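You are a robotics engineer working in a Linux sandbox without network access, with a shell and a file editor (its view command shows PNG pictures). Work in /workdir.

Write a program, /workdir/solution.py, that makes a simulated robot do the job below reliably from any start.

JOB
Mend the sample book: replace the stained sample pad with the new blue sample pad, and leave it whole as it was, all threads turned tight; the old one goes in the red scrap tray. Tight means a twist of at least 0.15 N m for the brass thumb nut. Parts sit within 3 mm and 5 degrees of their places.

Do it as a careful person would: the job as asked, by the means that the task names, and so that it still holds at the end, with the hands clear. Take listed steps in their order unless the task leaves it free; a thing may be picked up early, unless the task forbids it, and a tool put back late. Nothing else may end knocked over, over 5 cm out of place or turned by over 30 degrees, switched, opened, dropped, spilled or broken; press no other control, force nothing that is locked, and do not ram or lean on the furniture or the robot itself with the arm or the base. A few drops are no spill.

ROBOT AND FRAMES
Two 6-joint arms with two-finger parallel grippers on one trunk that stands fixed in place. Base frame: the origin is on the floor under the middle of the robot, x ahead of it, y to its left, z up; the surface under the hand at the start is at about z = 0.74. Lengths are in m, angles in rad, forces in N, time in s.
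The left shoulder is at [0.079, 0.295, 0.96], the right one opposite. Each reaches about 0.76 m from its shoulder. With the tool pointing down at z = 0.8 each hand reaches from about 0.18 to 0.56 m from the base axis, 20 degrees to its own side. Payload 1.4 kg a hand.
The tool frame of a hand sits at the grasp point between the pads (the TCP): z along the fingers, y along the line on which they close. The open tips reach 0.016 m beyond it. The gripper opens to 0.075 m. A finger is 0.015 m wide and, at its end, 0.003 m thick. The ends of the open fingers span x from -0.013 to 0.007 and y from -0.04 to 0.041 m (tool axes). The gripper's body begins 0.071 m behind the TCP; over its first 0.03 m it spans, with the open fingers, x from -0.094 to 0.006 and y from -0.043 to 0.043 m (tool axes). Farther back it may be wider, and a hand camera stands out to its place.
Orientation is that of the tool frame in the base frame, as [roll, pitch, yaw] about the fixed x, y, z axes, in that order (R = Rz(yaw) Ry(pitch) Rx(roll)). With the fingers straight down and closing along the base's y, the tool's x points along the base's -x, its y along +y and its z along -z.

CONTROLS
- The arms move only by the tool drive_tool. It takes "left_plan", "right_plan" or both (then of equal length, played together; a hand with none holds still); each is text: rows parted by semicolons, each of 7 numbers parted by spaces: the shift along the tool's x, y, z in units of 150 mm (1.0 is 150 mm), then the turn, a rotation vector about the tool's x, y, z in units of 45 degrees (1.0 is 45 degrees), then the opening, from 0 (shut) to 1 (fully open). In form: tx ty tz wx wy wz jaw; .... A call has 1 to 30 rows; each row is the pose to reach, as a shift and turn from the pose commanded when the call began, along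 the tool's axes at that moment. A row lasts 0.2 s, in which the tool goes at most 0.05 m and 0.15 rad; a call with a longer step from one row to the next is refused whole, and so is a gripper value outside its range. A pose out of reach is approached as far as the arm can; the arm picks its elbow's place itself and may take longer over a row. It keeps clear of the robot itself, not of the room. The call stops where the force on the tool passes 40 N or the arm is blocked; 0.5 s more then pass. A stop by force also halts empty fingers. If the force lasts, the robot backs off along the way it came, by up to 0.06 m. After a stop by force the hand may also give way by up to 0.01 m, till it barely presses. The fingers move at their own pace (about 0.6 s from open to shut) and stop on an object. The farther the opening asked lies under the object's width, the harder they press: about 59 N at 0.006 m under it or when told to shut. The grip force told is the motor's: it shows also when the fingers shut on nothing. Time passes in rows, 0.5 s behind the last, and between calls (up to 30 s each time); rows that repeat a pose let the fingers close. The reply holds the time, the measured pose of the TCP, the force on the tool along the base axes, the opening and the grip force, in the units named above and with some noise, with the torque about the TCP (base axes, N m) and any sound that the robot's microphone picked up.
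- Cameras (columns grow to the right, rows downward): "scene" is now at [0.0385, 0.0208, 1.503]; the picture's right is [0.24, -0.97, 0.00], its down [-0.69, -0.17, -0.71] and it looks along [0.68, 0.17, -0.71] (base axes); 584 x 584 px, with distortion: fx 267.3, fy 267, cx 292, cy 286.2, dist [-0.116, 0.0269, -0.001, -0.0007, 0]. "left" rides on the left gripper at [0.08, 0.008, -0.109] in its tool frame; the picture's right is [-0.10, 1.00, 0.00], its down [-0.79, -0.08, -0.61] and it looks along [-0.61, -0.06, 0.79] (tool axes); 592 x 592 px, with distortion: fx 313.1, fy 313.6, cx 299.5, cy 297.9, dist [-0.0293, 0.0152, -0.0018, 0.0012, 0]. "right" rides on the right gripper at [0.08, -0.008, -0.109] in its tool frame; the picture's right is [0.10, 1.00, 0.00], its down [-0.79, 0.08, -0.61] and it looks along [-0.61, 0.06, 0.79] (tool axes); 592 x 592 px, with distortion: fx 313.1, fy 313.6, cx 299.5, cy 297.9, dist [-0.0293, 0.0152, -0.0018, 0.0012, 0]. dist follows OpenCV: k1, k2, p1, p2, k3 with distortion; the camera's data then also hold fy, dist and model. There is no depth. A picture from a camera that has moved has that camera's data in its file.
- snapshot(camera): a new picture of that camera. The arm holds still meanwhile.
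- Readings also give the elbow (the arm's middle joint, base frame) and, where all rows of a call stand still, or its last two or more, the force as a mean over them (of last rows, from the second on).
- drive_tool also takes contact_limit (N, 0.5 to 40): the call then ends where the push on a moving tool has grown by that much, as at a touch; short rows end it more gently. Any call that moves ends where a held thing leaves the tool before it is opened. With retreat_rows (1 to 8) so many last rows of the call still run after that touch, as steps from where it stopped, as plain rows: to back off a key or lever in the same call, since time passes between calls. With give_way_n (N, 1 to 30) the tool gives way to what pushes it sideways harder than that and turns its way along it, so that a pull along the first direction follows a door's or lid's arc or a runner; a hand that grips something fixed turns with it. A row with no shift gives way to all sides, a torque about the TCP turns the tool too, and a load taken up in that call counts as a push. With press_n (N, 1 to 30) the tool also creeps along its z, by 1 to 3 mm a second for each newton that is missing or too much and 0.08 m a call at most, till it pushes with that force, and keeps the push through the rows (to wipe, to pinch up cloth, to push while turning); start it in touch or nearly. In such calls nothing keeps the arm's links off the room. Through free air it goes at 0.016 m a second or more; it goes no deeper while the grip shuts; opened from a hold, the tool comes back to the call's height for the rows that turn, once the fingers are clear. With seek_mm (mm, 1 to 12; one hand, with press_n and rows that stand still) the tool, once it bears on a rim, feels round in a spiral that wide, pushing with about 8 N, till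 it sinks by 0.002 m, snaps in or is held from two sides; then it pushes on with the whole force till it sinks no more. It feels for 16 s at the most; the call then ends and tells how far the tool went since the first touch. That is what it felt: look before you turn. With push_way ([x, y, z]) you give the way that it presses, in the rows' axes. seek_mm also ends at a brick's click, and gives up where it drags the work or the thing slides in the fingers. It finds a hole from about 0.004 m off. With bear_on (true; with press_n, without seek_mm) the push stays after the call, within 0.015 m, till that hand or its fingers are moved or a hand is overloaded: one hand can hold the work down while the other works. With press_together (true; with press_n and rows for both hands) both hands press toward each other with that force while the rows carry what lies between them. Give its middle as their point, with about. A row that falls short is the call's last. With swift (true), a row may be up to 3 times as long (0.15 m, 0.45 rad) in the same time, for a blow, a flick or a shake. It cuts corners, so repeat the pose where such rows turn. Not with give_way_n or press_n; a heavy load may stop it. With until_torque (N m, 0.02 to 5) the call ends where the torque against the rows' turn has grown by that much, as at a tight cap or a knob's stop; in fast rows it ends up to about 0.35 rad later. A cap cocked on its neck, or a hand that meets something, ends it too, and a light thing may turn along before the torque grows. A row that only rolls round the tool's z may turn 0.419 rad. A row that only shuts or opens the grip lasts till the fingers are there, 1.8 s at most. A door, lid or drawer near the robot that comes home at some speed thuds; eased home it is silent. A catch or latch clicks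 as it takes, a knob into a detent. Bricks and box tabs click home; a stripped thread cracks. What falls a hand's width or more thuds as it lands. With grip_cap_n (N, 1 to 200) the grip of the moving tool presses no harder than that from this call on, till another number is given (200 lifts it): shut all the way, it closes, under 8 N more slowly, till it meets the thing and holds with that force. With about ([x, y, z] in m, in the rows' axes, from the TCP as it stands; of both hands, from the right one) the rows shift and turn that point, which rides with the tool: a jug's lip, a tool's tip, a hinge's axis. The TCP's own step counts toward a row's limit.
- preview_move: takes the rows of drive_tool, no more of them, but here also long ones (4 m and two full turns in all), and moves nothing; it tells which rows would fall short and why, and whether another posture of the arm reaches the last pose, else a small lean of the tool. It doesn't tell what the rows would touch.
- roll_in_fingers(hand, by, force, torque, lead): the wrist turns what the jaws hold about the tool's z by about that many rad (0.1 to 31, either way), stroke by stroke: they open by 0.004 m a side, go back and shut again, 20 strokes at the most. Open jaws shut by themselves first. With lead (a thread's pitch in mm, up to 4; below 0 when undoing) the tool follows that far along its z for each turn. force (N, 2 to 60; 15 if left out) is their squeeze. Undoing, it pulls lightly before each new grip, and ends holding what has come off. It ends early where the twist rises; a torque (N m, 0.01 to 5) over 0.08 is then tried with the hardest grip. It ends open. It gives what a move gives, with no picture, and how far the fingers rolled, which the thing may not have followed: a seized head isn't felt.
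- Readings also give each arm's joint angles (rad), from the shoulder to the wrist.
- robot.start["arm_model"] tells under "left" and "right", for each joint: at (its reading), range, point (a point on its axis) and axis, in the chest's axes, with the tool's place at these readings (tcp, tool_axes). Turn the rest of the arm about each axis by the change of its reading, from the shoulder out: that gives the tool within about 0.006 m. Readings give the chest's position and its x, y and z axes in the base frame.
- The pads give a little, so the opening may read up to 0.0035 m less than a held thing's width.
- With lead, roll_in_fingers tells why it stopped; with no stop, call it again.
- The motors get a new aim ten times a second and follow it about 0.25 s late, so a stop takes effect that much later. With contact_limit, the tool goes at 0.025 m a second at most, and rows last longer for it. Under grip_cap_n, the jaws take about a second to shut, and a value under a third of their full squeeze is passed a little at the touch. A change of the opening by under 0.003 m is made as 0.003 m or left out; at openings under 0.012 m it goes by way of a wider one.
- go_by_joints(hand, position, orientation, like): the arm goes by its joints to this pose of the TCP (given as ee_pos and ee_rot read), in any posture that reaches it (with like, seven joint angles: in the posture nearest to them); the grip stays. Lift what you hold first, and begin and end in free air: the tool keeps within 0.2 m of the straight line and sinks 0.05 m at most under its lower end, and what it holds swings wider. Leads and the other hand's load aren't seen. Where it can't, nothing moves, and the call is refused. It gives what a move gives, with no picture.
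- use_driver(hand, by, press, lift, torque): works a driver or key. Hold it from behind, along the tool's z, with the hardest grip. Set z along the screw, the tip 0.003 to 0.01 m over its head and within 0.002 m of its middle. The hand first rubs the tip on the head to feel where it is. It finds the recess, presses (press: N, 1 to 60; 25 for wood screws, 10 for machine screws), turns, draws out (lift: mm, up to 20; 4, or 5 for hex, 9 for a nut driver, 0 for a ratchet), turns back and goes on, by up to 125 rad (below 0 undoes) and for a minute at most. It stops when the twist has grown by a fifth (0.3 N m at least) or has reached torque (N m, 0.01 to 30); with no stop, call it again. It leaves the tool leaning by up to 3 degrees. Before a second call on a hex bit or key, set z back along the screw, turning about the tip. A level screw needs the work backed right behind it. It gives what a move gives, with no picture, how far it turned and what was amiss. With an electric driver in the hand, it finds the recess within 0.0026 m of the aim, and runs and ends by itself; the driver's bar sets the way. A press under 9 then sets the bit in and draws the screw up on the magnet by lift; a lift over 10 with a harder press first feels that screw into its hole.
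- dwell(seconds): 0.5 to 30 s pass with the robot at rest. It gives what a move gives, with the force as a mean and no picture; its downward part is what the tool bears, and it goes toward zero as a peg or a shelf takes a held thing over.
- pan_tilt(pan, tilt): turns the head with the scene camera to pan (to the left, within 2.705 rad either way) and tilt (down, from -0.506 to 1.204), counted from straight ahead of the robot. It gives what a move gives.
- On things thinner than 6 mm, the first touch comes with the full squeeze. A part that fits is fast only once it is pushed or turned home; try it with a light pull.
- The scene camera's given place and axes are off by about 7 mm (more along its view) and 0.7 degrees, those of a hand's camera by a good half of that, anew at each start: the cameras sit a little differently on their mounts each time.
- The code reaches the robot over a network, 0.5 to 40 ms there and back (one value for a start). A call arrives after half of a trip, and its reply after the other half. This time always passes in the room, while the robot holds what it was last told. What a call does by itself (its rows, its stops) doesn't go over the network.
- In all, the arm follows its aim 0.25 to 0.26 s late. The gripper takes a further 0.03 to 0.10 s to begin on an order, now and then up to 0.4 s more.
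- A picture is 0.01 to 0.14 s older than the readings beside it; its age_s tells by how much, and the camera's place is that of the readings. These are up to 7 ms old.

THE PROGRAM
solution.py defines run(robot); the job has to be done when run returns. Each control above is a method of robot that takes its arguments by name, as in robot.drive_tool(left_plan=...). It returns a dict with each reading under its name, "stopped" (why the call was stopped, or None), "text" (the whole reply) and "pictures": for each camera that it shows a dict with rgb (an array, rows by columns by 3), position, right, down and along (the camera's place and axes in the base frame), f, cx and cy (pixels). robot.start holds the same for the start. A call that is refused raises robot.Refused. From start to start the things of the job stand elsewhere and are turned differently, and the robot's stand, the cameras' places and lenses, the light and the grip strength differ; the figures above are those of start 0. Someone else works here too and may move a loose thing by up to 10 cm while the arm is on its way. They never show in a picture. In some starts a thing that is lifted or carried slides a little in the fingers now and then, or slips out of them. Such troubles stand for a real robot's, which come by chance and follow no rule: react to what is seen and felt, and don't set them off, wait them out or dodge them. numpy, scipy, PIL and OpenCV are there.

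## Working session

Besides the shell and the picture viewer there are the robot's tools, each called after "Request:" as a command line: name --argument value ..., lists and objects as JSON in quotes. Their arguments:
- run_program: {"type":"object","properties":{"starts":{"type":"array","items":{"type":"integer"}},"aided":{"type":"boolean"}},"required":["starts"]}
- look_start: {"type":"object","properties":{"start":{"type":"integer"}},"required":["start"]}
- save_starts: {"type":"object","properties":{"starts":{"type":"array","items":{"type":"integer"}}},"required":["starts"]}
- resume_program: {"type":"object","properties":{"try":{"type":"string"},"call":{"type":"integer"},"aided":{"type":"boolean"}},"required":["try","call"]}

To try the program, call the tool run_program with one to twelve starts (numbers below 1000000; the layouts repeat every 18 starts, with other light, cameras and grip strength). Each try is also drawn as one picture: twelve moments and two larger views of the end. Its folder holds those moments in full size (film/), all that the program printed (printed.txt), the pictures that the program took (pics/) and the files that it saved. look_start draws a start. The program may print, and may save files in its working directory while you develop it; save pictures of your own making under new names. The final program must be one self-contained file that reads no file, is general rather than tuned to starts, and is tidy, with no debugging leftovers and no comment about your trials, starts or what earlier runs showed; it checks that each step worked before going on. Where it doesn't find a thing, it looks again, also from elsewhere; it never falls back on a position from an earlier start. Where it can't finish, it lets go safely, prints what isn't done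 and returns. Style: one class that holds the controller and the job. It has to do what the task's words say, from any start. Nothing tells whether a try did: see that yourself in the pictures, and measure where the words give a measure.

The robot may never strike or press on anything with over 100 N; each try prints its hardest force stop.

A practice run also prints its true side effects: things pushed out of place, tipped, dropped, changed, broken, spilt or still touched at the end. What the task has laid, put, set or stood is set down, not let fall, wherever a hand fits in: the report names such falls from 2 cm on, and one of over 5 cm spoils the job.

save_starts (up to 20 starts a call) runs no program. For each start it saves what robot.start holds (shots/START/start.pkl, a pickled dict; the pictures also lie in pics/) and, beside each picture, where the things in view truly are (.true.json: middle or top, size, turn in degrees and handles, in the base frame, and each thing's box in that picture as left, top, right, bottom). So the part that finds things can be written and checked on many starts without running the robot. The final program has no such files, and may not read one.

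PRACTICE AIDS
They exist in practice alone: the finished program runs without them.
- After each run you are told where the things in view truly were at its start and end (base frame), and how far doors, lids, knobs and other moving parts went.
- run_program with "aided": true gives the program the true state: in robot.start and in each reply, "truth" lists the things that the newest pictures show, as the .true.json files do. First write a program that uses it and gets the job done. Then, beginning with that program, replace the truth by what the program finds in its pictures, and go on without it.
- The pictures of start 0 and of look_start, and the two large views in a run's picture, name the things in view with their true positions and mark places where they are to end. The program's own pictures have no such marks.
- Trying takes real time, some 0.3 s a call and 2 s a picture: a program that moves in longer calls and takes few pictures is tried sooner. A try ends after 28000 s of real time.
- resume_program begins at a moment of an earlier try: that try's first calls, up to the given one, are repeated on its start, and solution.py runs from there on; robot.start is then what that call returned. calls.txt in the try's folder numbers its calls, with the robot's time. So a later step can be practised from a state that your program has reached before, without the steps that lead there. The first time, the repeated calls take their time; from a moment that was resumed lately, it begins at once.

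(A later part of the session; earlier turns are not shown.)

View /tmp/a.png

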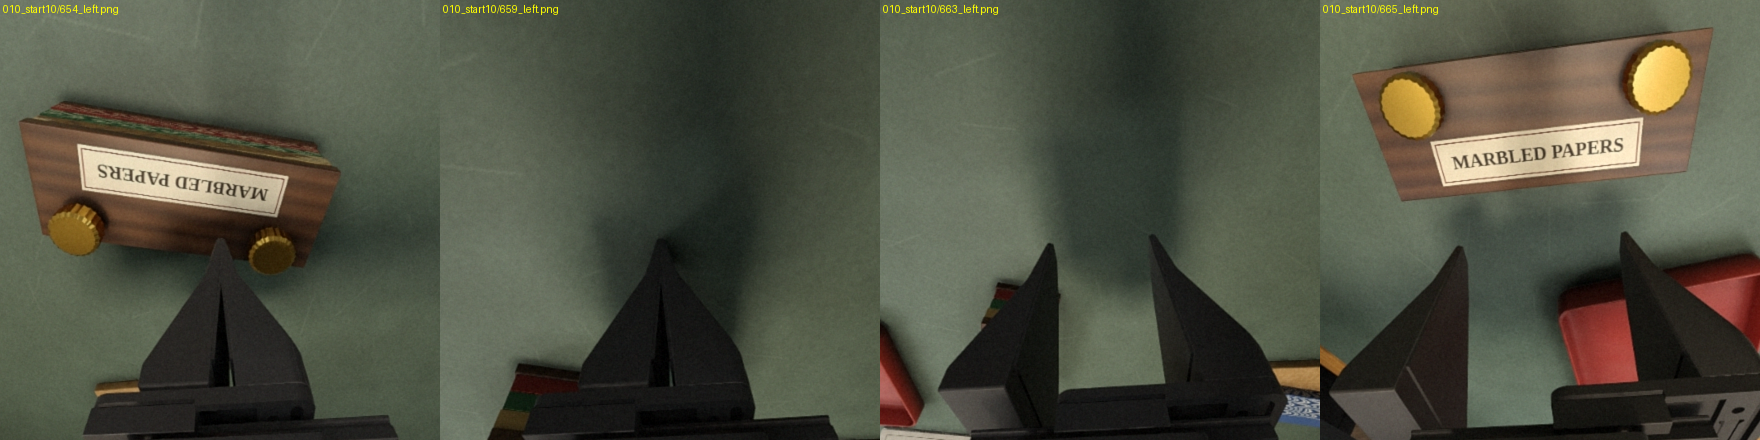

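```bash
cd /workdir && ls -la . dev runs && cat dev/p1_geom.py
```

```text
.:
total 60
drwxr-xr-x  7 agent agent  4096 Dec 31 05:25 .
drwxr-xr-x 22 root  root   4096 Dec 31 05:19 ..
drwxr-xr-x  2 agent agent  4096 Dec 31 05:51 dev
drwxr-xr-x  2 agent agent  4096 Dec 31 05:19 pics
drwxr-xr-x 12 agent agent  4096 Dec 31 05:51 runs
drwxr-xr-x 24 agent agent  4096 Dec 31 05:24 shots
-rw-r--r--  1 agent agent 29886 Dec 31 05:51 solution.py
drwxr-xr-x  3 agent agent  4096 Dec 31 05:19 start0

dev:
total 100
drwxr-xr-x 2 agent agent  4096 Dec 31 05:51 .
drwxr-xr-x 7 agent agent  4096 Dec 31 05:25 ..
-rw-r--r-- 1 agent agent  3131 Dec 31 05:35 base0.py
-rw-r--r-- 1 agent agent  2233 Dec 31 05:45 dbg.py
-rw-r--r-- 1 agent agent  2162 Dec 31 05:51 exp.py
-rw-r--r-- 1 agent agent  1035 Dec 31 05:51 fits.py
-rw-r--r-- 1 agent agent    96 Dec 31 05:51 mk.sh
-rw-r--r-- 1 agent agent   878 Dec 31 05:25 mont.py
-rw-r--r-- 1 agent agent  4879 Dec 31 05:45 p1_geom.py
-rw-r--r-- 1 agent agent 12426 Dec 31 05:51 p2_vis.py
-rw-r--r-- 1 agent agent  8186 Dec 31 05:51 p3_ctl.py
-rw-r--r-- 1 agent agent  1551 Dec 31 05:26 t1.py
-rw-r--r-- 1 agent agent  1046 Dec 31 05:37 t2.py
-rw-r--r-- 1 agent agent  1176 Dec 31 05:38 t3.py
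-rw-r--r-- 1 agent agent  2241 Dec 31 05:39 t4.py
-rw-r--r-- 1 agent agent  1484 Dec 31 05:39 t5.py
-rw-r--r-- 1 agent agent  3055 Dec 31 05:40 t6.py
-rw-r--r-- 1 agent agent  1663 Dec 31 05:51 t7.py
-rw-r--r-- 1 agent agent  7916 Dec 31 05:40 vis0.py

runs:
total 56
drwxr-xr-x 12 agent agent  4096 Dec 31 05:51 .
drwxr-xr-x  7 agent agent  4096 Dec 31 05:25 ..
drwxr-xr-x  4 agent agent  4096 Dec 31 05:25 003_start0
drwxr-xr-x  4 agent agent  4096 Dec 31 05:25 004_start0
drwxr-xr-x  4 agent agent  4096 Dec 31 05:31 005_start0
drwxr-xr-x  4 agent agent  4096 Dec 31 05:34 006_start0
drwxr-xr-x  4 agent agent  4096 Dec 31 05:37 007_start0
drwxr-xr-x  4 agent agent  4096 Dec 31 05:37 007_start10
drwxr-xr-x  4 agent agent  4096 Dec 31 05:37 007_start17
drwxr-xr-x  4 agent agent  4096 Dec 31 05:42 008_start0
drwxr-xr-x  4 agent agent  4096 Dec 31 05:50 009_start10
drwxr-xr-x  4 agent agent 12288 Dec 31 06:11 010_start10
"""Mend the sample book: swap its stained pad for the new blue one.

The left arm does the work. The scene camera tells roughly where things lie; the
hand camera, calibrated against the fingers and the book, places them exactly by
fitting their edges. The arm is soft, so it presses by aiming beyond what it touches.

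Poses are 4 x 4 matrices. The frame of a thing sits in the middle of its underside,
with x along its length and, for the parts of the book, +y toward the posts.
"""
from types import SimpleNamespace as Record

import cv2
import numpy as np
from numpy.linalg import inv, norm
from scipy.optimize import least_squares
from scipy.spatial.transform import Rotation

TABLE = 0.74
OPEN = 0.075                        # the widest opening of the jaws
TIP = 0.016                         # how far the fingertips reach beyond the TCP
COVER = (0.075, 0.029, 0.008)       # half length, half width, thickness
PAD = (0.074, 0.028, 0.012)
PAD_SEAT = 0.032                    # heights in the book
COVER_SEAT = 0.044
NUT_SEAT = 0.052
POST_TOP = 0.060
POSTS = np.array([[-0.05, 0.015, 0.0], [0.05, 0.015, 0.0]])
NUT_RADIUS, NUT_HEIGHT = 0.0122, 0.014
# A finger's outline as its camera sees it (tool axes, y counted from the pad).
FINGER = np.array([[-40.2, 1.3, -21.9], [-18.9, -0.1, 1.8], [-6.7, 0, 16], [3.9, 0, 16],
                   [4.1, 2.7, 16], [4.5, 7.3, -11.4], [4.7, 14.3, -28.75]]) / 1000
PLAIN, LIGHT, DARK, BRASS = range(4)    # kinds of edge, by what lies on their inner side
PIECE = 8                               # points in one piece of an edge


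# ---------------------------------------------------------------- poses

def frame(place=(0, 0, 0), turn=(0, 0, 0)):
    pose = np.eye(4)
    pose[:3, :3] = cv2.Rodrigues(np.array(turn, float))[0]
    pose[:3, 3] = place
    return pose


def upright(place, yaw):
    return frame(place, (0, 0, yaw))


def shifted(pose, by):
    return frame(by) @ pose


def raised(pose, by):
    return shifted(pose, (0, 0, by))


def at_height(pose, z):
    return raised(pose, z - pose[2, 3])


def apply(pose, points):
    return np.asarray(points, float) @ pose[:3, :3].T + pose[:3, 3]


def twist(pose):
    return np.r_[pose[:3, 3], Rotation.from_matrix(pose[:3, :3]).as_rotvec()]


def yaw_of(pose):
    return np.arctan2(pose[1, 0], pose[0, 0])


def tilt_of(pose):
    return np.arccos(np.clip(pose[2, 2], -1, 1))


def wrap(angle):
    return (angle + np.pi) % (2 * np.pi) - np.pi


def hand_pose(place, heading, pitch=0.0):
    """Fingers down, the camera looking toward heading; pitch swings them that way."""
    return upright(place, heading) @ frame(turn=(0, np.pi - pitch, 0))


def heading_of(hand):
    return np.arctan2(-hand[0, 1], hand[1, 1])


# ---------------------------------------------------------------- the arm's geometry

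def arm_geometry(start):
    """Axes, lengths and limits of the left arm, in the base frame."""
    model, used = start["arm_model"]["left"], [0, 1, 3, 4, 5, 6]
    chest = np.array(start["chest position"])
    points, axes = np.array(model["point"])[used] + chest, np.array(model["axis"])[used]
    tool = frame(model["tcp"] + chest, Rotation.from_matrix(np.array(model["tool_axes"]).T).as_rotvec())
    wrist = points[5] + axes[5] * ((points[4] - points[5]) @ axes[5])
    arm = Record(points=points, axes=axes, at=np.array(model["at"])[used], tool=tool,
                 limits=np.array(model["range"])[used], wrist=apply(inv(tool), wrist),
                 base=np.r_[points[0, :2], points[1, 2]], out=norm((points[1] - points[0])[:2]),
                 upper=norm(points[2] - points[1]), fore=norm(points[3] - points[2]),
                 link=norm(wrist - points[3]), zero=np.zeros(6))
    arm.zero = arm.at - joints_for(arm, tool)[0]
    return arm


def tool_for(arm, joints):
    pose = np.eye(4)
    for point, axis, angle in zip(arm.points, arm.axes, joints - arm.at):
        pose = pose @ frame(point, axis * angle) @ frame(-point)
    return pose @ arm.tool


def joints_for(arm, tool):
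    """The joint angles for a tool pose, and the reach that is left over."""
    wrist = apply(tool, arm.wrist) - arm.base
    bearing = np.arctan2(wrist[1], wrist[0])
    axes = upright((0, 0, 0), -bearing)[:3, :3] @ tool[:3, :3]
    slope = np.pi - np.arctan2(axes[0, 2], -axes[2, 2])
    out = norm(wrist[:2]) - arm.out - arm.link * np.sin(slope)
    up = wrist[2] - arm.link * np.cos(slope)
    span = np.hypot(out, up)
    elbow = np.arccos(np.clip((span ** 2 - arm.upper ** 2 - arm.fore ** 2) / (2 * arm.upper * arm.fore), -1, 1))
    shoulder = np.arctan2(out, up) - np.arctan2(arm.fore * np.sin(elbow), arm.upper + arm.fore * np.cos(elbow))
    joints = [-bearing, shoulder, elbow, slope - shoulder - elbow,
              np.arcsin(np.clip(axes[1, 2], -1, 1)), np.arctan2(-axes[1, 0], axes[1, 1])]
    return joints + arm.zero, arm.upper + arm.fore - span
```

```bash
cd /workdir && cat dev/p2_vis.py
```

```text
# ---------------------------------------------------------------- cameras

def view_of(picture):
    axes = np.array([picture["right"], picture["down"], picture["along"]]).T
    return Record(pose=frame(picture["position"], Rotation.from_matrix(axes).as_rotvec()),
                  rgb=np.asarray(picture["rgb"], np.float32), hidden=None,
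                  focus=np.array([picture["f"], picture.get("fy", picture["f"])]),
                  centre=np.array([picture["cx"], picture["cy"]]),
                  dist=np.array(picture.get("dist", np.zeros(5)), float))


def project(view, points, pose=np.eye(4)):
    """The pixels of points that are given in the frame pose."""
    seen = apply(inv(view.pose) @ pose, points)
    x, y = np.moveaxis(seen[..., :2] / np.maximum(seen[..., 2:], 1e-3), -1, 0)
    k1, k2, p1, p2, k3 = view.dist
    r = np.minimum(x * x + y * y, 4)
    gain = 1 + r * (k1 + r * (k2 + r * k3))
    return np.stack([x * gain + 2 * p1 * x * y + p2 * (r + 2 * x * x),
                     y * gain + 2 * p2 * x * y + p1 * (r + 2 * y * y)], -1) * view.focus + view.centre


def sample(image, pixels):
    grid = pixels.reshape(-1, pixels.shape[-2], 2).astype(np.float32)
    values = cv2.remap(image, grid, None, cv2.INTER_LINEAR, borderMode=cv2.BORDER_REPLICATE)
    return values.reshape(pixels.shape[:-1] + image.shape[2:])


def in_sight(view, pixels):
    rows, columns = view.rgb.shape[:2]
    inside = (pixels > 3).all(-1) & (pixels < [columns - 4, rows - 4]).all(-1)
    return inside if view.hidden is None else inside & (sample(view.hidden, pixels) == 0)


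def box_corners(low, high):
    return np.array([[x, y, z] for x in (low[0], high[0]) for y in (low[1], high[1]) for z in (low[2], high[2])])


def hull_mask(view, pose, solids):
    """The pixels that convex solids hide, with a small margin."""
    mask = np.zeros(view.rgb.shape[:2], np.uint8)
    for corners in solids:
        cv2.fillConvexPoly(mask, cv2.convexHull(project(view, corners, pose).astype(np.int32)), 255)
    return cv2.dilate(mask, np.ones((7, 7), np.uint8))


def gripper_solids(opening):
    finger = np.vstack([FINGER, [[0.005, 0.023, -0.056], [0.005, 0, -0.056], [-0.09, 0, -0.056]]])
    half = opening / 2
    return [(finger + [0, half, 0]) * [1, side, 1] for side in (1, -1)] + [
        box_corners((-0.09, -half - 0.025, -0.15), (0.007, half + 0.025, -0.054))]


# ---------------------------------------------------------------- edge models

def line(a, b, outward, kind, step=0.012):
    a, b = np.array(a, float), np.array(b, float)
    count = max(1, int(norm(b - a) / step + 0.3)) * PIECE
    points = a + np.arange(1, count + 1)[:, None] / (count + 1) * (b - a)
    return [(piece, np.tile(np.array(outward, float), (PIECE, 1)), kind) for piece in points.reshape(-1, PIECE, 3)]


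def rectangle(half_x, y0, y1, z, kind):
    pieces = []
    for side, y in ((-1, y0), (1, y1)):
        pieces += line((-half_x, y, z), (half_x, y, z), (0, side, 0), kind)
        pieces += line((side * half_x, y0, z), (side * half_x, y1, z), (side, 0, 0), kind, 0.008)
    return pieces


def arc(centre, radius, kind, count, middle=0.0, span=2 * np.pi):
    angles = middle + span * ((np.arange(count * PIECE) + 0.5) / (count * PIECE) - 0.5)
    outward = np.stack([np.cos(angles), np.sin(angles), 0 * angles], -1).reshape(count, PIECE, 3)
    return [(centre + radius * piece, piece, kind) for piece in outward]


def facing_edges(eye, size, z):
    """The level edges at height z on those sides of a slab that face the eye."""
    (x, y, _), pieces = size, []
    for side in (1, -1):
        if side * eye[0] > x + 0.02:
            pieces += line((side * x, -y, z), (side * x, y, z), (side, 0, 0), PLAIN, 0.01)
        if side * eye[1] > y + 0.02:
            pieces += line((-x, side * y, z), (x, side * y, z), (0, side, 0), PLAIN, 0.015)
    return pieces


def corner_edges(eye, size, z0, z1):
    """The upright edges of a slab that belong to its outline."""
    x, y, _ = size
    return [piece for a in (1, -1) for b in (1, -1) if (a * eye[0] > x) != (b * eye[1] > y)
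            for piece in line((a * x, b * y, z0), (a * x, b * y, z1), (a, b, 0), PLAIN)]


def nut_edges(eye, foot):
    """The outline of a chamfered nut: far rim, near rim and flanks."""
    toward = np.arctan2(eye[1] - foot[1], eye[0] - foot[0])
    low, high = foot + [0, 0, 0.0034], foot + [0, 0, 0.0133]
    pieces = arc(high, 0.0124, BRASS, 7, toward + np.pi, 3.0) + arc(low, 0.0117, BRASS, 7, toward, 3.0)
    for side in (1, -1):
        out = side * np.array([-np.sin(toward), np.cos(toward), 0])
        pieces += line(low + NUT_RADIUS * out, high + NUT_RADIUS * out, out, BRASS)
    return pieces


def cover_edges(z):
    return (rectangle(COVER[0], -COVER[1], COVER[1], z, PLAIN)
            + rectangle(0.0503, -0.0233, -0.001, z + 0.0004, LIGHT))


def model_of(pieces, knobs=()):
    points, outward, kinds = (np.array(column) for column in zip(*pieces))
    return Record(points=points, outward=outward, kinds=kinds, knobs=knobs)


def finger_model(opening):
    pieces = []
    for side in (1, -1):
        corners = (FINGER + [0, opening / 2, 0]) * [1, side, 1]
        for i, count in enumerate((4, 4, 2, 1, 4, 5)):
            outward = (0, -side, 0) if i < 3 else (1, 0, 1) if i == 3 else (0, side, 0)
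            edge = line(corners[i], corners[i + 1], outward, DARK, norm(corners[i + 1] - corners[i]) / count)
            pieces += edge * (2 if i == 3 else 1)
    return lambda eye: model_of(pieces)


def book_model(top, nuts=(), tight=False):
    """The book stacked up to the height top, with nuts on the posts that are named."""
    def model(eye):
        pieces = cover_edges(top) if top == NUT_SEAT else rectangle(PAD[0], -PAD[1], PAD[1], top, PLAIN)
        pieces += facing_edges(eye, COVER, 0.0012) + facing_edges(eye, PAD, 0.0207)
        pieces += corner_edges(eye, PAD, COVER[2], min(top, COVER_SEAT))
        feet = [POSTS[post] + [0, 0, top] for post in nuts]
        for foot in feet:
            pieces += nut_edges(eye, foot)[:7:2] if tight else []
        return model_of(pieces, feet)
    return model


def nut_model(eye):
    return model_of(nut_edges(eye, np.zeros(3)))


# ---------------------------------------------------------------- edge fitting

def behind_nut(points, eye, foot):
    rays = points - eye
    rays = np.where(np.abs(rays) < 1e-9, 1e-9, rays)
    a = (foot - [NUT_RADIUS, NUT_RADIUS, 0] - eye) / rays
    b = (foot + [NUT_RADIUS, NUT_RADIUS, NUT_HEIGHT] - eye) / rays
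    enter, leave = np.minimum(a, b).max(-1), np.maximum(a, b).min(-1)
    return (enter < leave) & (enter < 1) & (leave > 0)


def edge_profiles(view, pose, shape, reach):
    """How strongly the colour steps, up to reach pixels beside each visible piece of edge."""
    eye = (inv(pose) @ view.pose)[:3, 3]
    model = shape(eye)
    pixels = project(view, model.points, pose)
    visible = in_sight(view, pixels)
    for foot in model.knobs:
        visible &= ~behind_nut(model.points, eye, foot) | (model.kinds == BRASS)[:, None]
    keep = visible.all(1)
    if keep.sum() < 4:
        return None
    points, outward, kinds, pixels = model.points[keep], model.outward[keep], model.kinds[keep], pixels[keep]
    normals = np.gradient(pixels, axis=1)[..., ::-1] * [-1, 1]
    normals /= norm(normals, axis=-1, keepdims=True) + 1e-9
    away = project(view, points + 1e-4 * outward, pose) - pixels
    normals *= np.where((away * normals).sum(-1, keepdims=True) < 0, -1, 1)
    fine = 2 if reach < 10 else 1
    offsets = np.arange(-reach - 1, reach + 1.01, 1 / fine)
    colours = sample(view.rgb, pixels[:, :, None] + normals[:, :, None] * offsets[:, None]).mean(1)
    level = cv2.blur(colours, (4 * fine + 1, 1))[:, fine:-fine] if reach > 4 else colours.mean(1, keepdims=True)
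    red, green, blue = np.moveaxis((colours[:, :-2 * fine] - colours[:, 2 * fine:]) / (level + 20), -1, 0)
    light, yellow = (red + green + blue) / 3, (red + green) / 2 - blue
    step = np.sqrt(light ** 2 + 4 * (red - green) ** 2 + 2 * yellow ** 2)
    slopes = [((project(view, points, pose @ frame(e[:3], e[3:])) - pixels) * normals).sum(-1).mean(1) / 1e-5
              for e in np.eye(6) * 1e-5]
    strength = np.choose(kinds[:, None], [step, light, -light, 1.3 * yellow]).clip(0)
    peaks = np.zeros_like(strength)
    middle = strength[:, 1:-1]
    peaks[:, 1:-1] = middle * ((middle >= strength[:, :-2]) & (middle > strength[:, 2:]))
    return Record(offsets=offsets[fine:-fine], strength=strength, peaks=peaks, kinds=kinds,
                  slopes=np.stack(slopes, -1), pixels=pixels)


def best_shift(edges, moved, stiffness, scatter, blurs, count):
    """From many random poses, let the edges pull the model; return the shift that fits best."""
    label = (edges.kinds == LIGHT)[:, None]
    merit = edges.peaks ** 2 / (edges.peaks ** 2 + np.where(label, 0.3, 0.12) ** 2) * np.where(label, 2, 1)
    shifts = np.random.default_rng(0).standard_normal((count, 6)) @ np.linalg.cholesky(scatter).T
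    shifts[0] = 0
    offsets, rows = edges.offsets, np.arange(len(merit))
    for blur in blurs:
        near = merit[:, None, :] * np.exp(-0.5 * ((offsets[:, None] - offsets) / blur) ** 2)
        pull, aim = near.max(-1), offsets[near.argmax(-1)]
        for last in (False, False, False, True):
            index = np.rint((shifts @ edges.slopes.T - offsets[0]) / (offsets[1] - offsets[0])).astype(int)
            inside = index.clip(0, len(offsets) - 1)
            weights = pull[rows, inside] * (index == inside)
            if not last:
                pulls = weights[..., None] * edges.slopes / blur ** 2
                total = (pulls * aim[rows, inside][..., None]).sum(1) - stiffness @ moved
                shifts = np.linalg.solve(pulls.transpose(0, 2, 1) @ edges.slopes + stiffness, total[..., None])[..., 0]
    strain = np.einsum("ni,ij,nj->n", shifts + moved, stiffness, shifts + moved)
    return shifts[(weights.sum(1) - 0.3 * strain).argmax()]


def fit_edges(view, guess, shape, doubt):
    """The pose near guess at which shape matches the picture; doubt is guess's covariance.

    share is the part of the visible edges that match, count their number, and
    firmness the information that they give about the pose.
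    """
    pose, stiffness = guess, inv(doubt)
    nothing = Record(pose=guess, share=0.0, count=0.0, firmness=np.zeros((6, 6)))
    edges = edge_profiles(view, pose, shape, 3)
    if edges is None:
        return nothing
    reach = int(np.clip(2.5 * np.sqrt(((edges.slopes @ doubt) * edges.slopes).sum(1).max()), 12, 60))
    narrow = inv(stiffness + np.diag(np.repeat([0.002, 0.03], 3) ** -2.0))
    for span, scatter, blurs, count in ((reach, doubt, (6, 3, 1.5), 400), (12, narrow, (3, 1.5, 1), 100),
                                        (6, narrow / 4, (1.5, 0.8), 40)):
        edges = edge_profiles(view, pose, shape, span)
        if edges is None:
            return nothing
        shift = best_shift(edges, twist(inv(guess) @ pose), stiffness, scatter, blurs, count)
        pose = pose @ frame(shift[:3], shift[3:])
    for _ in range(4):
        edges = edge_profiles(view, pose, shape, 3)
        if edges is None:
            return nothing
        near = edges.peaks * np.exp(-0.5 * (edges.offsets / 1.5) ** 2)
        index = near.argmax(1).clip(1, len(edges.offsets) - 2)
        a, b, c = (edges.strength[np.arange(len(index)), index + k] for k in (-1, 0, 1))
        misses = edges.offsets[index] + 0.5 * (0.5 * (a - c) / np.minimum(a - 2 * b + c, -1e-9)).clip(-1, 1)
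        merit = (near.max(1) > 0) * b ** 2 / (b ** 2 + 0.1 ** 2)
        shift, moved = np.zeros(6), twist(inv(guess) @ pose)
        for _ in range(4):
            weights = merit / (1 + ((misses - edges.slopes @ shift) / 0.7) ** 2) ** 2
            pulls = edges.slopes.T * weights / 0.4 ** 2
            shift = np.linalg.solve(pulls @ edges.slopes + stiffness, pulls @ misses - stiffness @ moved)
        pose = pose @ frame(shift[:3], shift[3:])
    return Record(pose=pose, share=weights.mean(), count=weights.sum(), firmness=pulls @ edges.slopes)


def doubt_of(across, height, tilt, yaw, about=(0, 0, 0)):
    """The covariance of a pose that may be shifted, and turned about a point of its own."""
    lever = np.eye(6)
    lever[:3, 3:] = np.cross(np.eye(3), about)
    return lever @ np.diag(np.array([across, across, height, tilt, tilt, yaw]) ** 2) @ lever.T
```

```bash
cd /workdir && cat dev/p3_ctl.py dev/dbg.py dev/exp.py dev/mk.sh dev/mont.py dev/fits.py
```

```text
class Mender:
    """The controller of the left arm, and the job."""

    def __init__(self, robot):
        self.robot = robot
        self.state = robot.start
        self.arm = arm_geometry(robot.start)
        self.joint_errors = np.zeros(6)     # true minus read joint angles
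        self.sag = 0.0                      # true minus read height
        self.sent = self.reading()          # the pose commanded, as the robot counts it
        self.aim = self.reading()           # the same pose with the errors allowed for
        self.jaw = OPEN
        self.mount = inv(self.sent) @ view_of(robot.start["pictures"]["left"]).pose
        self.mount_doubt = np.diag(np.repeat([0.004, 0.006], 3) ** 2)

    # ------------------------------------------------------------ the hand's pose

    def reading(self, hand="left"):
        turn = Rotation.from_euler("xyz", self.state[hand + "_ee_rot"]).as_rotvec()
        return frame(self.state[hand + "_ee_pos"], turn)

    def bent(self, pose, errors):
        """Where the tool gets from pose when errors are added to the joint angles."""
        joints = joints_for(self.arm, pose)[0]
        return tool_for(self.arm, joints + errors) @ inv(tool_for(self.arm, joints)) @ pose

    def hand(self):
        """The true pose of the hand, as far as it is known."""
        return raised(self.bent(self.reading(), self.joint_errors), self.sag)

    def bearing(self, place):
        return np.arctan2(place[1] - self.arm.base[1], place[0] - self.arm.base[0])

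    def distance(self, place):
        return norm(place[:2] - self.arm.base[:2])

    def reachable(self, pose, margin=0.06):
        joints, spare = joints_for(self.arm, pose)
        joints = joints - self.joint_errors
        low, high = self.arm.limits.T
        return spare > margin / 10 and (joints > low + margin).all() and (joints < high - margin).all()

    # ------------------------------------------------------------ moving

    @staticmethod
    def plan(origin, poses, jaw):
        units = np.repeat([0.15, np.pi / 4], 3)
        rows = [np.r_[twist(inv(origin) @ pose) / units, jaw / OPEN] for pose in poses]
        return "; ".join(" ".join(f"{value:.6f}" for value in row) for row in rows)

    def drive(self, path, **options):
        """Send the hand along a path of true poses; False if it was stopped on the way."""
        for first in range(0, len(path), 22):
            part = path[first:first + 22]
            poses = [self.bent(raised(pose, -self.sag), -self.joint_errors) for pose in part]
            self.state = self.robot.drive_tool(left_plan=self.plan(self.sent, poses, self.jaw), **options)
            if self.state["stopped"]:
                self.sent, self.aim = self.reading(), self.hand()
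                return False
            self.sent, self.aim = poses[-1], part[-1]
        return True

    def path(self, start, goal, step, turn):
        """A straight line, on which the wrist turns the way that its joints allow."""
        a, b = joints_for(self.arm, start)[0], joints_for(self.arm, goal)[0]
        change = b - a
        swing = abs(change[5] - change[0]) + abs(change[1:4].sum()) + abs(change[4])
        swing += abs(change[0]) * max(norm(start[:2, 2]), norm(goal[:2, 2]))
        count = int(np.ceil(max(norm((goal - start)[:3, 3]) / step, swing / turn, 1)))
        poses = []
        for share in np.arange(1, count) / count:
            pose = tool_for(self.arm, a + share * change)
            pose[:3, 3] = start[:3, 3] + share * (goal - start)[:3, 3]
            poses.append(pose)
        return poses + [goal]

    def move(self, *goals, step=0.025, turn=0.13):
        starts = (self.aim,) + goals
        return self.drive([pose for a, b in zip(starts, goals) for pose in self.path(a, b, step, turn)])

    def settle(self, goal, within=(0.0007, 0.0007, 0.001), tries=6):
        """Aim off until the hand, which friction holds back, has come to goal."""
        for _ in range(tries):
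            hand = self.hand()
            miss = (goal - hand)[:3, 3]
            if (np.abs(miss) < within).all():
                break
            aim = goal.copy()
            lead = (self.aim - goal)[:3, 3] + miss * (0.7, 0.7, 0.9)
            aim[:3, 3] += lead.clip(-0.008, 0.008)
            self.move(aim)

    def go(self, goal, step=0.01):
        self.move(goal, step=step)
        self.settle(goal)

    def set_jaws(self, opening, force=200):
        self.jaw = opening
        self.drive([self.aim], grip_cap_n=force)
        return self.state["left_opening"]

    def park_right_arm(self):
        start = self.reading("right")
        goal = hand_pose((self.arm.base[0] + 0.14, -self.arm.base[1] - 0.17, TABLE + 0.22), -0.6)
        whole = twist(inv(start) @ goal)
        count = int(max(norm(whole[:3]) / 0.035, norm(whole[3:]) / 0.12)) + 1
        poses = [start @ frame(whole[:3] * k / count, whole[3:] * k / count) for k in range(1, count + 1)]
        self.state = self.robot.drive_tool(right_plan=self.plan(start, poses, OPEN))

    # ------------------------------------------------------------ the hand camera

    def hand_view(self, picture=None):
        view = view_of(picture or self.robot.snapshot(camera="left")["pictures"]["left"])
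        view.hand = self.hand()
        view.pose = view.hand @ self.mount
        view.hidden = hull_mask(view, view.hand, gripper_solids(self.state["left_opening"]))
        return view

    def calibrate_mount(self, views):
        """Find where the camera sits on the hand, from the outline of the open fingers."""
        stiffness, pull = inv(self.mount_doubt), np.zeros(6)
        for view in views:
            bare = Record(**{**vars(view), "pose": self.mount, "hidden": None})
            fit = fit_edges(bare, np.eye(4), finger_model(self.state["left_opening"]), self.mount_doubt)
            if fit.share > 0.6:
                stiffness += fit.firmness / len(views)
                pull += (fit.firmness + inv(self.mount_doubt)) @ twist(fit.pose) / len(views)
        shift = np.linalg.solve(stiffness, pull)
        self.mount, self.mount_doubt = inv(frame(shift[:3], shift[3:])) @ self.mount, inv(stiffness)

    def calibrate_joints(self, book):
        """Look at the closed book from several sides and solve for the joints' errors."""
        sights, middle = [], book[:3, 3] + [0, 0, NUT_SEAT]
        for side, pitch, height in ((-1.4, 0, 0.06), (-0.7, 0.35, 0.09), (0, 0, 0.06), (0, 0.5, 0.05),
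                                    (0.7, 0.35, 0.09), (1.4, 0, 0.06)):
            pose = hand_pose(middle + [0, 0, height], self.bearing(middle) + side, pitch)
            while not self.reachable(pose, 0.15):
                pose = shifted(pose, np.r_[(self.arm.base - middle)[:2] * 0.02, 0])
            self.move(pose, pose)
            view = self.hand_view()
            doubt = doubt_of(0.008, 0.005, 0.04, 0.06, (inv(book) @ view.hand)[:3, 3])
            fit = fit_edges(view, book, book_model(NUT_SEAT, (0, 1), True), doubt)
            if fit.share > 0.45 and fit.count > 25:
                held = inv(fit.pose) @ view.hand
                noise = 4 * inv(fit.firmness) + doubt_of(0.0008, 0.0005, 0.004, 0.003, held[:3, 3])
                sights.append((self.reading(), held, np.linalg.cholesky(inv(noise)).T))

        def misfit(values):
            place = upright((*(book[:2, 3] + values[7:9]), TABLE), yaw_of(book) + values[9])
            terms = [weight @ twist(inv(place) @ raised(self.bent(read, values[:6]), values[6]) @ inv(held))
                     for read, held, weight in sights]
            return np.concatenate(terms + [values / spread])

        spread = np.array([0.01, 0.015, 0.025, 0.05, 0.03, 0.08, 0.002, 0.01, 0.01, 0.05])
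        solution = least_squares(misfit, np.zeros(10), x_scale=spread, diff_step=None, loss="soft_l1", f_scale=2)
        values = solution.x
        self.joint_errors, self.sag = values[:6], values[6]
        self.aim = raised(self.bent(self.sent, self.joint_errors), self.sag)
        print('calib', len(sights), np.degrees(values[:6]).round(2), values[6:].round(4), solution.cost)
        return upright((*(book[:2, 3] + values[7:9]), TABLE), yaw_of(book) + values[9])


# ======== development only
import sys, pickle
np.set_printoptions(precision=4, suppress=True, linewidth=200)
_fit = fit_edges; _n=[0]
def draw_fit(view,pose,shape,guess=None,S=2):
    im=cv2.resize(view.rgb,None,fx=S,fy=S,interpolation=cv2.INTER_CUBIC).clip(0,255).astype(np.uint8)
    for P,good,bad in ((guess,(255,255,0),(255,255,0)),(pose,(0,255,0),(255,0,255))):
        e=edge_profiles(view,P,shape,3) if P is not None else None
        if e is None: continue
        w=(e.peaks*(np.abs(e.offsets)<=.5)).max(1)
        for uv,k in zip(e.pixels,w):
            cv2.polylines(im,[((((uv[1:-1] if P is pose else uv[[3,3]])+.5)*S-.5)*16).astype(np.int32)],False,good if k>.08 else bad,1,cv2.LINE_AA,4)
    return im
def fit_edges(view,guess,shape,doubt):
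    f=_fit(view,guess,shape,doubt); _n[0]+=1
    name=shape.__qualname__.split('_')[0]
    cv2.imwrite(f'fit{_n[0]:03d}.jpg',draw_fit(view,f.pose,shape,guess)[...,::-1])
    d=twist(inv(guess)@f.pose)
    pickle.dump(dict(view=Record(**{**vars(view),'rgb':view.rgb.astype(np.uint8)}),guess=guess,doubt=doubt,name=name,args=[c.cell_contents for c in shape.__closure__ or ()] if name!='finger' else None,pose=f.pose),open(f'fit{_n[0]:03d}.pkl','wb'))
    print(f'    fit{_n[0]:03d} {name} share {f.share:.2f} n {f.count:.0f} at',(f.pose[:3,3]*1e3).round(1),f'{np.degrees(yaw_of(f.pose)):.1f} moved',(d[:3]*1e3).round(1),np.degrees(d[3:]).round(1))
    return f
def truth(m,names=('sample book','brass thumb nut')):
    return ' | '.join(f"{t['name'][:5]} {[round(c*1e3) for c in t['centre']]} {t['yaw']:.0f} {t['tilt']}" for t in m.state.get('truth',[]) if t['name'] in names)
def true_pose(m,name,k=0):
    t=[t for t in m.state['truth'] if t['name']==name][k]
    return upright(t['centre'][:2]+[t['foot_top_z'][0]],np.radians(t['yaw']))
def show(m,tag,names=('sample book','brass thumb nut')):
    h=m.hand(); l=m.state
    print(tag,f"t{l['time']:.0f}",(h[:3,3]*1e3).round(1),'e',((h-m.aim)[:3,3]*1e3).round(1),f'{np.degrees(wrap(heading_of(h)-heading_of(m.aim))):.1f}','Fz',l['left_contact_force'][2],'Tz',l['left_ft_torque'][2],'o',l['left_opening'],l['left_grip_force'],l['stopped'] or '',{k:v for k,v in l.items() if 'sound' in k or 'hear' in k} or '',truth(m,names))
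def run(robot):
    sys.stdout=open('log.txt','w',buffering=1)
    m=Mender(robot); book=true_pose(m,'sample book')
    m.calibrate_mount([m.hand_view(robot.start['pictures']['left'])])
    m.park_right_arm()
    book=m.calibrate_joints(book)
    for post in (1,0):
      nut=apply(book,POSTS[post]+[0,0,NUT_SEAT]); az=m.bearing(nut); home=nut.copy(); rise=0
      m.jaw=.045; m.move(hand_pose(nut+[0,0,.05],az-1.7))
      for i in range(22):
        for k in range(3):
            v=m.hand_view()
            book=fit_edges(v,upright(book[:3,3],yaw_of(book)),book_model(NUT_SEAT,(0,1)),doubt_of(.004,.0015,.006,.04,(0,0,NUT_SEAT))).pose
            seat=apply(book,POSTS[post]+[0,0,NUT_SEAT])
            nut=fit_edges(v,frame(seat+[0,0,rise]),nut_model,doubt_of(.0003,.003,.002,.001)).pose[:3,3]
            r=((nut-seat)*1e3).round(1); nut=seat+[0,0,rise]
            g=hand_pose(nut+[0,0,TIP+.003],az-1.7)@frame((.003,0,0))
            if norm((g-v.hand)[:3,3])<.002: break
            m.go(g)
        m.set_jaws(0,30)
        back=np.r_[(home-nut)[:2]*.8,.0015]
        m.move(*[hand_pose(nut+[0,0,TIP+.003]+back*(a+1.7)/3.4,az+a)@frame((.003,0,0)) for a in np.linspace(-1.7,1.7,29)[1:]]); rise+=.0008*3.4/6.283
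        g=m.hand(); a=m.aim; m.move(at_height(a,g[2,3]+.006)); show(m,f'{i} {r} up {(m.hand()-g)[2,3]*1e3:.1f}')
        if (m.hand()-g)[2,3]>.0018 and i>8: break
        m.move(at_height(a,g[2,3]-.001))
        m.set_jaws(.045)
        m.move(hand_pose(nut+back*.3+[0,0,TIP+.003],az-1.7)@frame((.003,0,0)))
      m.move(raised(m.aim,.02),step=.005); m.hand_view(); show(m,'up')
      spot=np.array([.3,.3+.06*post,TABLE])
      m.move(hand_pose(spot+[0,0,.1],0)); m.hand_view(); m.move(hand_pose(spot+[0,0,.03],0)); m.move(hand_pose(spot+[0,0,.012],0),step=.003); show(m,'down'); m.hand_view()
      m.move(raised(m.hand(),-.001)); m.set_jaws(.045); m.move(hand_pose(spot+[0,0,.11],0)); m.hand_view(); show(m,'left')
    m.jaw=OPEN; m.move(hand_pose(book[:3,3]+[0,0,.1],yaw_of(book))); m.hand_view()
    st={k:v for k,v in vars(m).items() if k not in('robot','state')}; st['book']=book
    pickle.dump(st,open('state.pkl','wb')); m.move(m.aim)
cd /workdir; cat dev/p1_geom.py dev/p2_vis.py dev/p3_ctl.py dev/dbg.py dev/exp.py > solution.py
import sys
from PIL import Image, ImageDraw
def mont(files,out='/tmp/a.png',cols=3,crop=None,scale=1):
    ims=[Image.open(f).convert('RGB') if isinstance(f,str) else Image.fromarray(f) for f in files]
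    if crop: ims=[i.crop(crop) for i in ims]
    if scale!=1: ims=[i.resize((int(i.width*scale),int(i.height*scale)),Image.BICUBIC) for i in ims]
    w=max(i.width for i in ims);h=max(i.height for i in ims)
    cols=min(cols,len(ims))
    W=Image.new('RGB',(w*cols,h*((len(ims)+cols-1)//cols)))
    for k,i in enumerate(ims):
        if isinstance(files[k],str): ImageDraw.Draw(i).text((3,3),files[k].replace('runs/','').replace('/pics',''),fill=(255,255,0))
        W.paste(i,(w*(k%cols),h*(k//cols)))
    W.save(out)
if __name__=='__main__':
    a=sys.argv[1:]; kw={}
    while '=' in a[0]:
        k,v=a.pop(0).split('='); kw[k]=v if k=='out' else eval(v)
    mont(a,**kw)
"""crops round fits: fits.py dir half scale cols [raw] n n n"""
import sys,pickle,numpy as np,cv2
sys.path.insert(0,'dev')
from mont import mont
exec(open('dev/p1_geom.py').read()+open('dev/p2_vis.py').read())
d,half,scale,cols=sys.argv[1],int(sys.argv[2]),float(sys.argv[3]),int(sys.argv[4]); ims=[]; raw=False
for n in sys.argv[5:]:
    if n=='raw': raw=not raw; continue
    if not n.isdigit(): d=n; continue
    f=pickle.load(open(f'runs/{d}/fit{int(n):03d}.pkl','rb')); im=cv2.imread(f'runs/{d}/fit{int(n):03d}.jpg')[...,::-1]
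    if raw: im=cv2.resize(f['view'].rgb,None,fx=2,fy=2,interpolation=cv2.INTER_CUBIC)
    u,v=(project(f['view'],np.array([0,0,.04 if f['name']=='book' else .007]),f['pose']).clip(half,im.shape[0]//2-half)*2).astype(int)
    im=cv2.resize(im[v-2*half:v+2*half,u-2*half:u+2*half],None,fx=scale/2,fy=scale/2,interpolation=cv2.INTER_AREA if scale<2 else cv2.INTER_CUBIC)
    im=(255*(im/255)**.8).astype(np.uint8)
    cv2.putText(im,d[4:]+' '+n,(3,14),0,.5,(255,255,0)); ims.append(im)
mont(ims,cols=cols)
```

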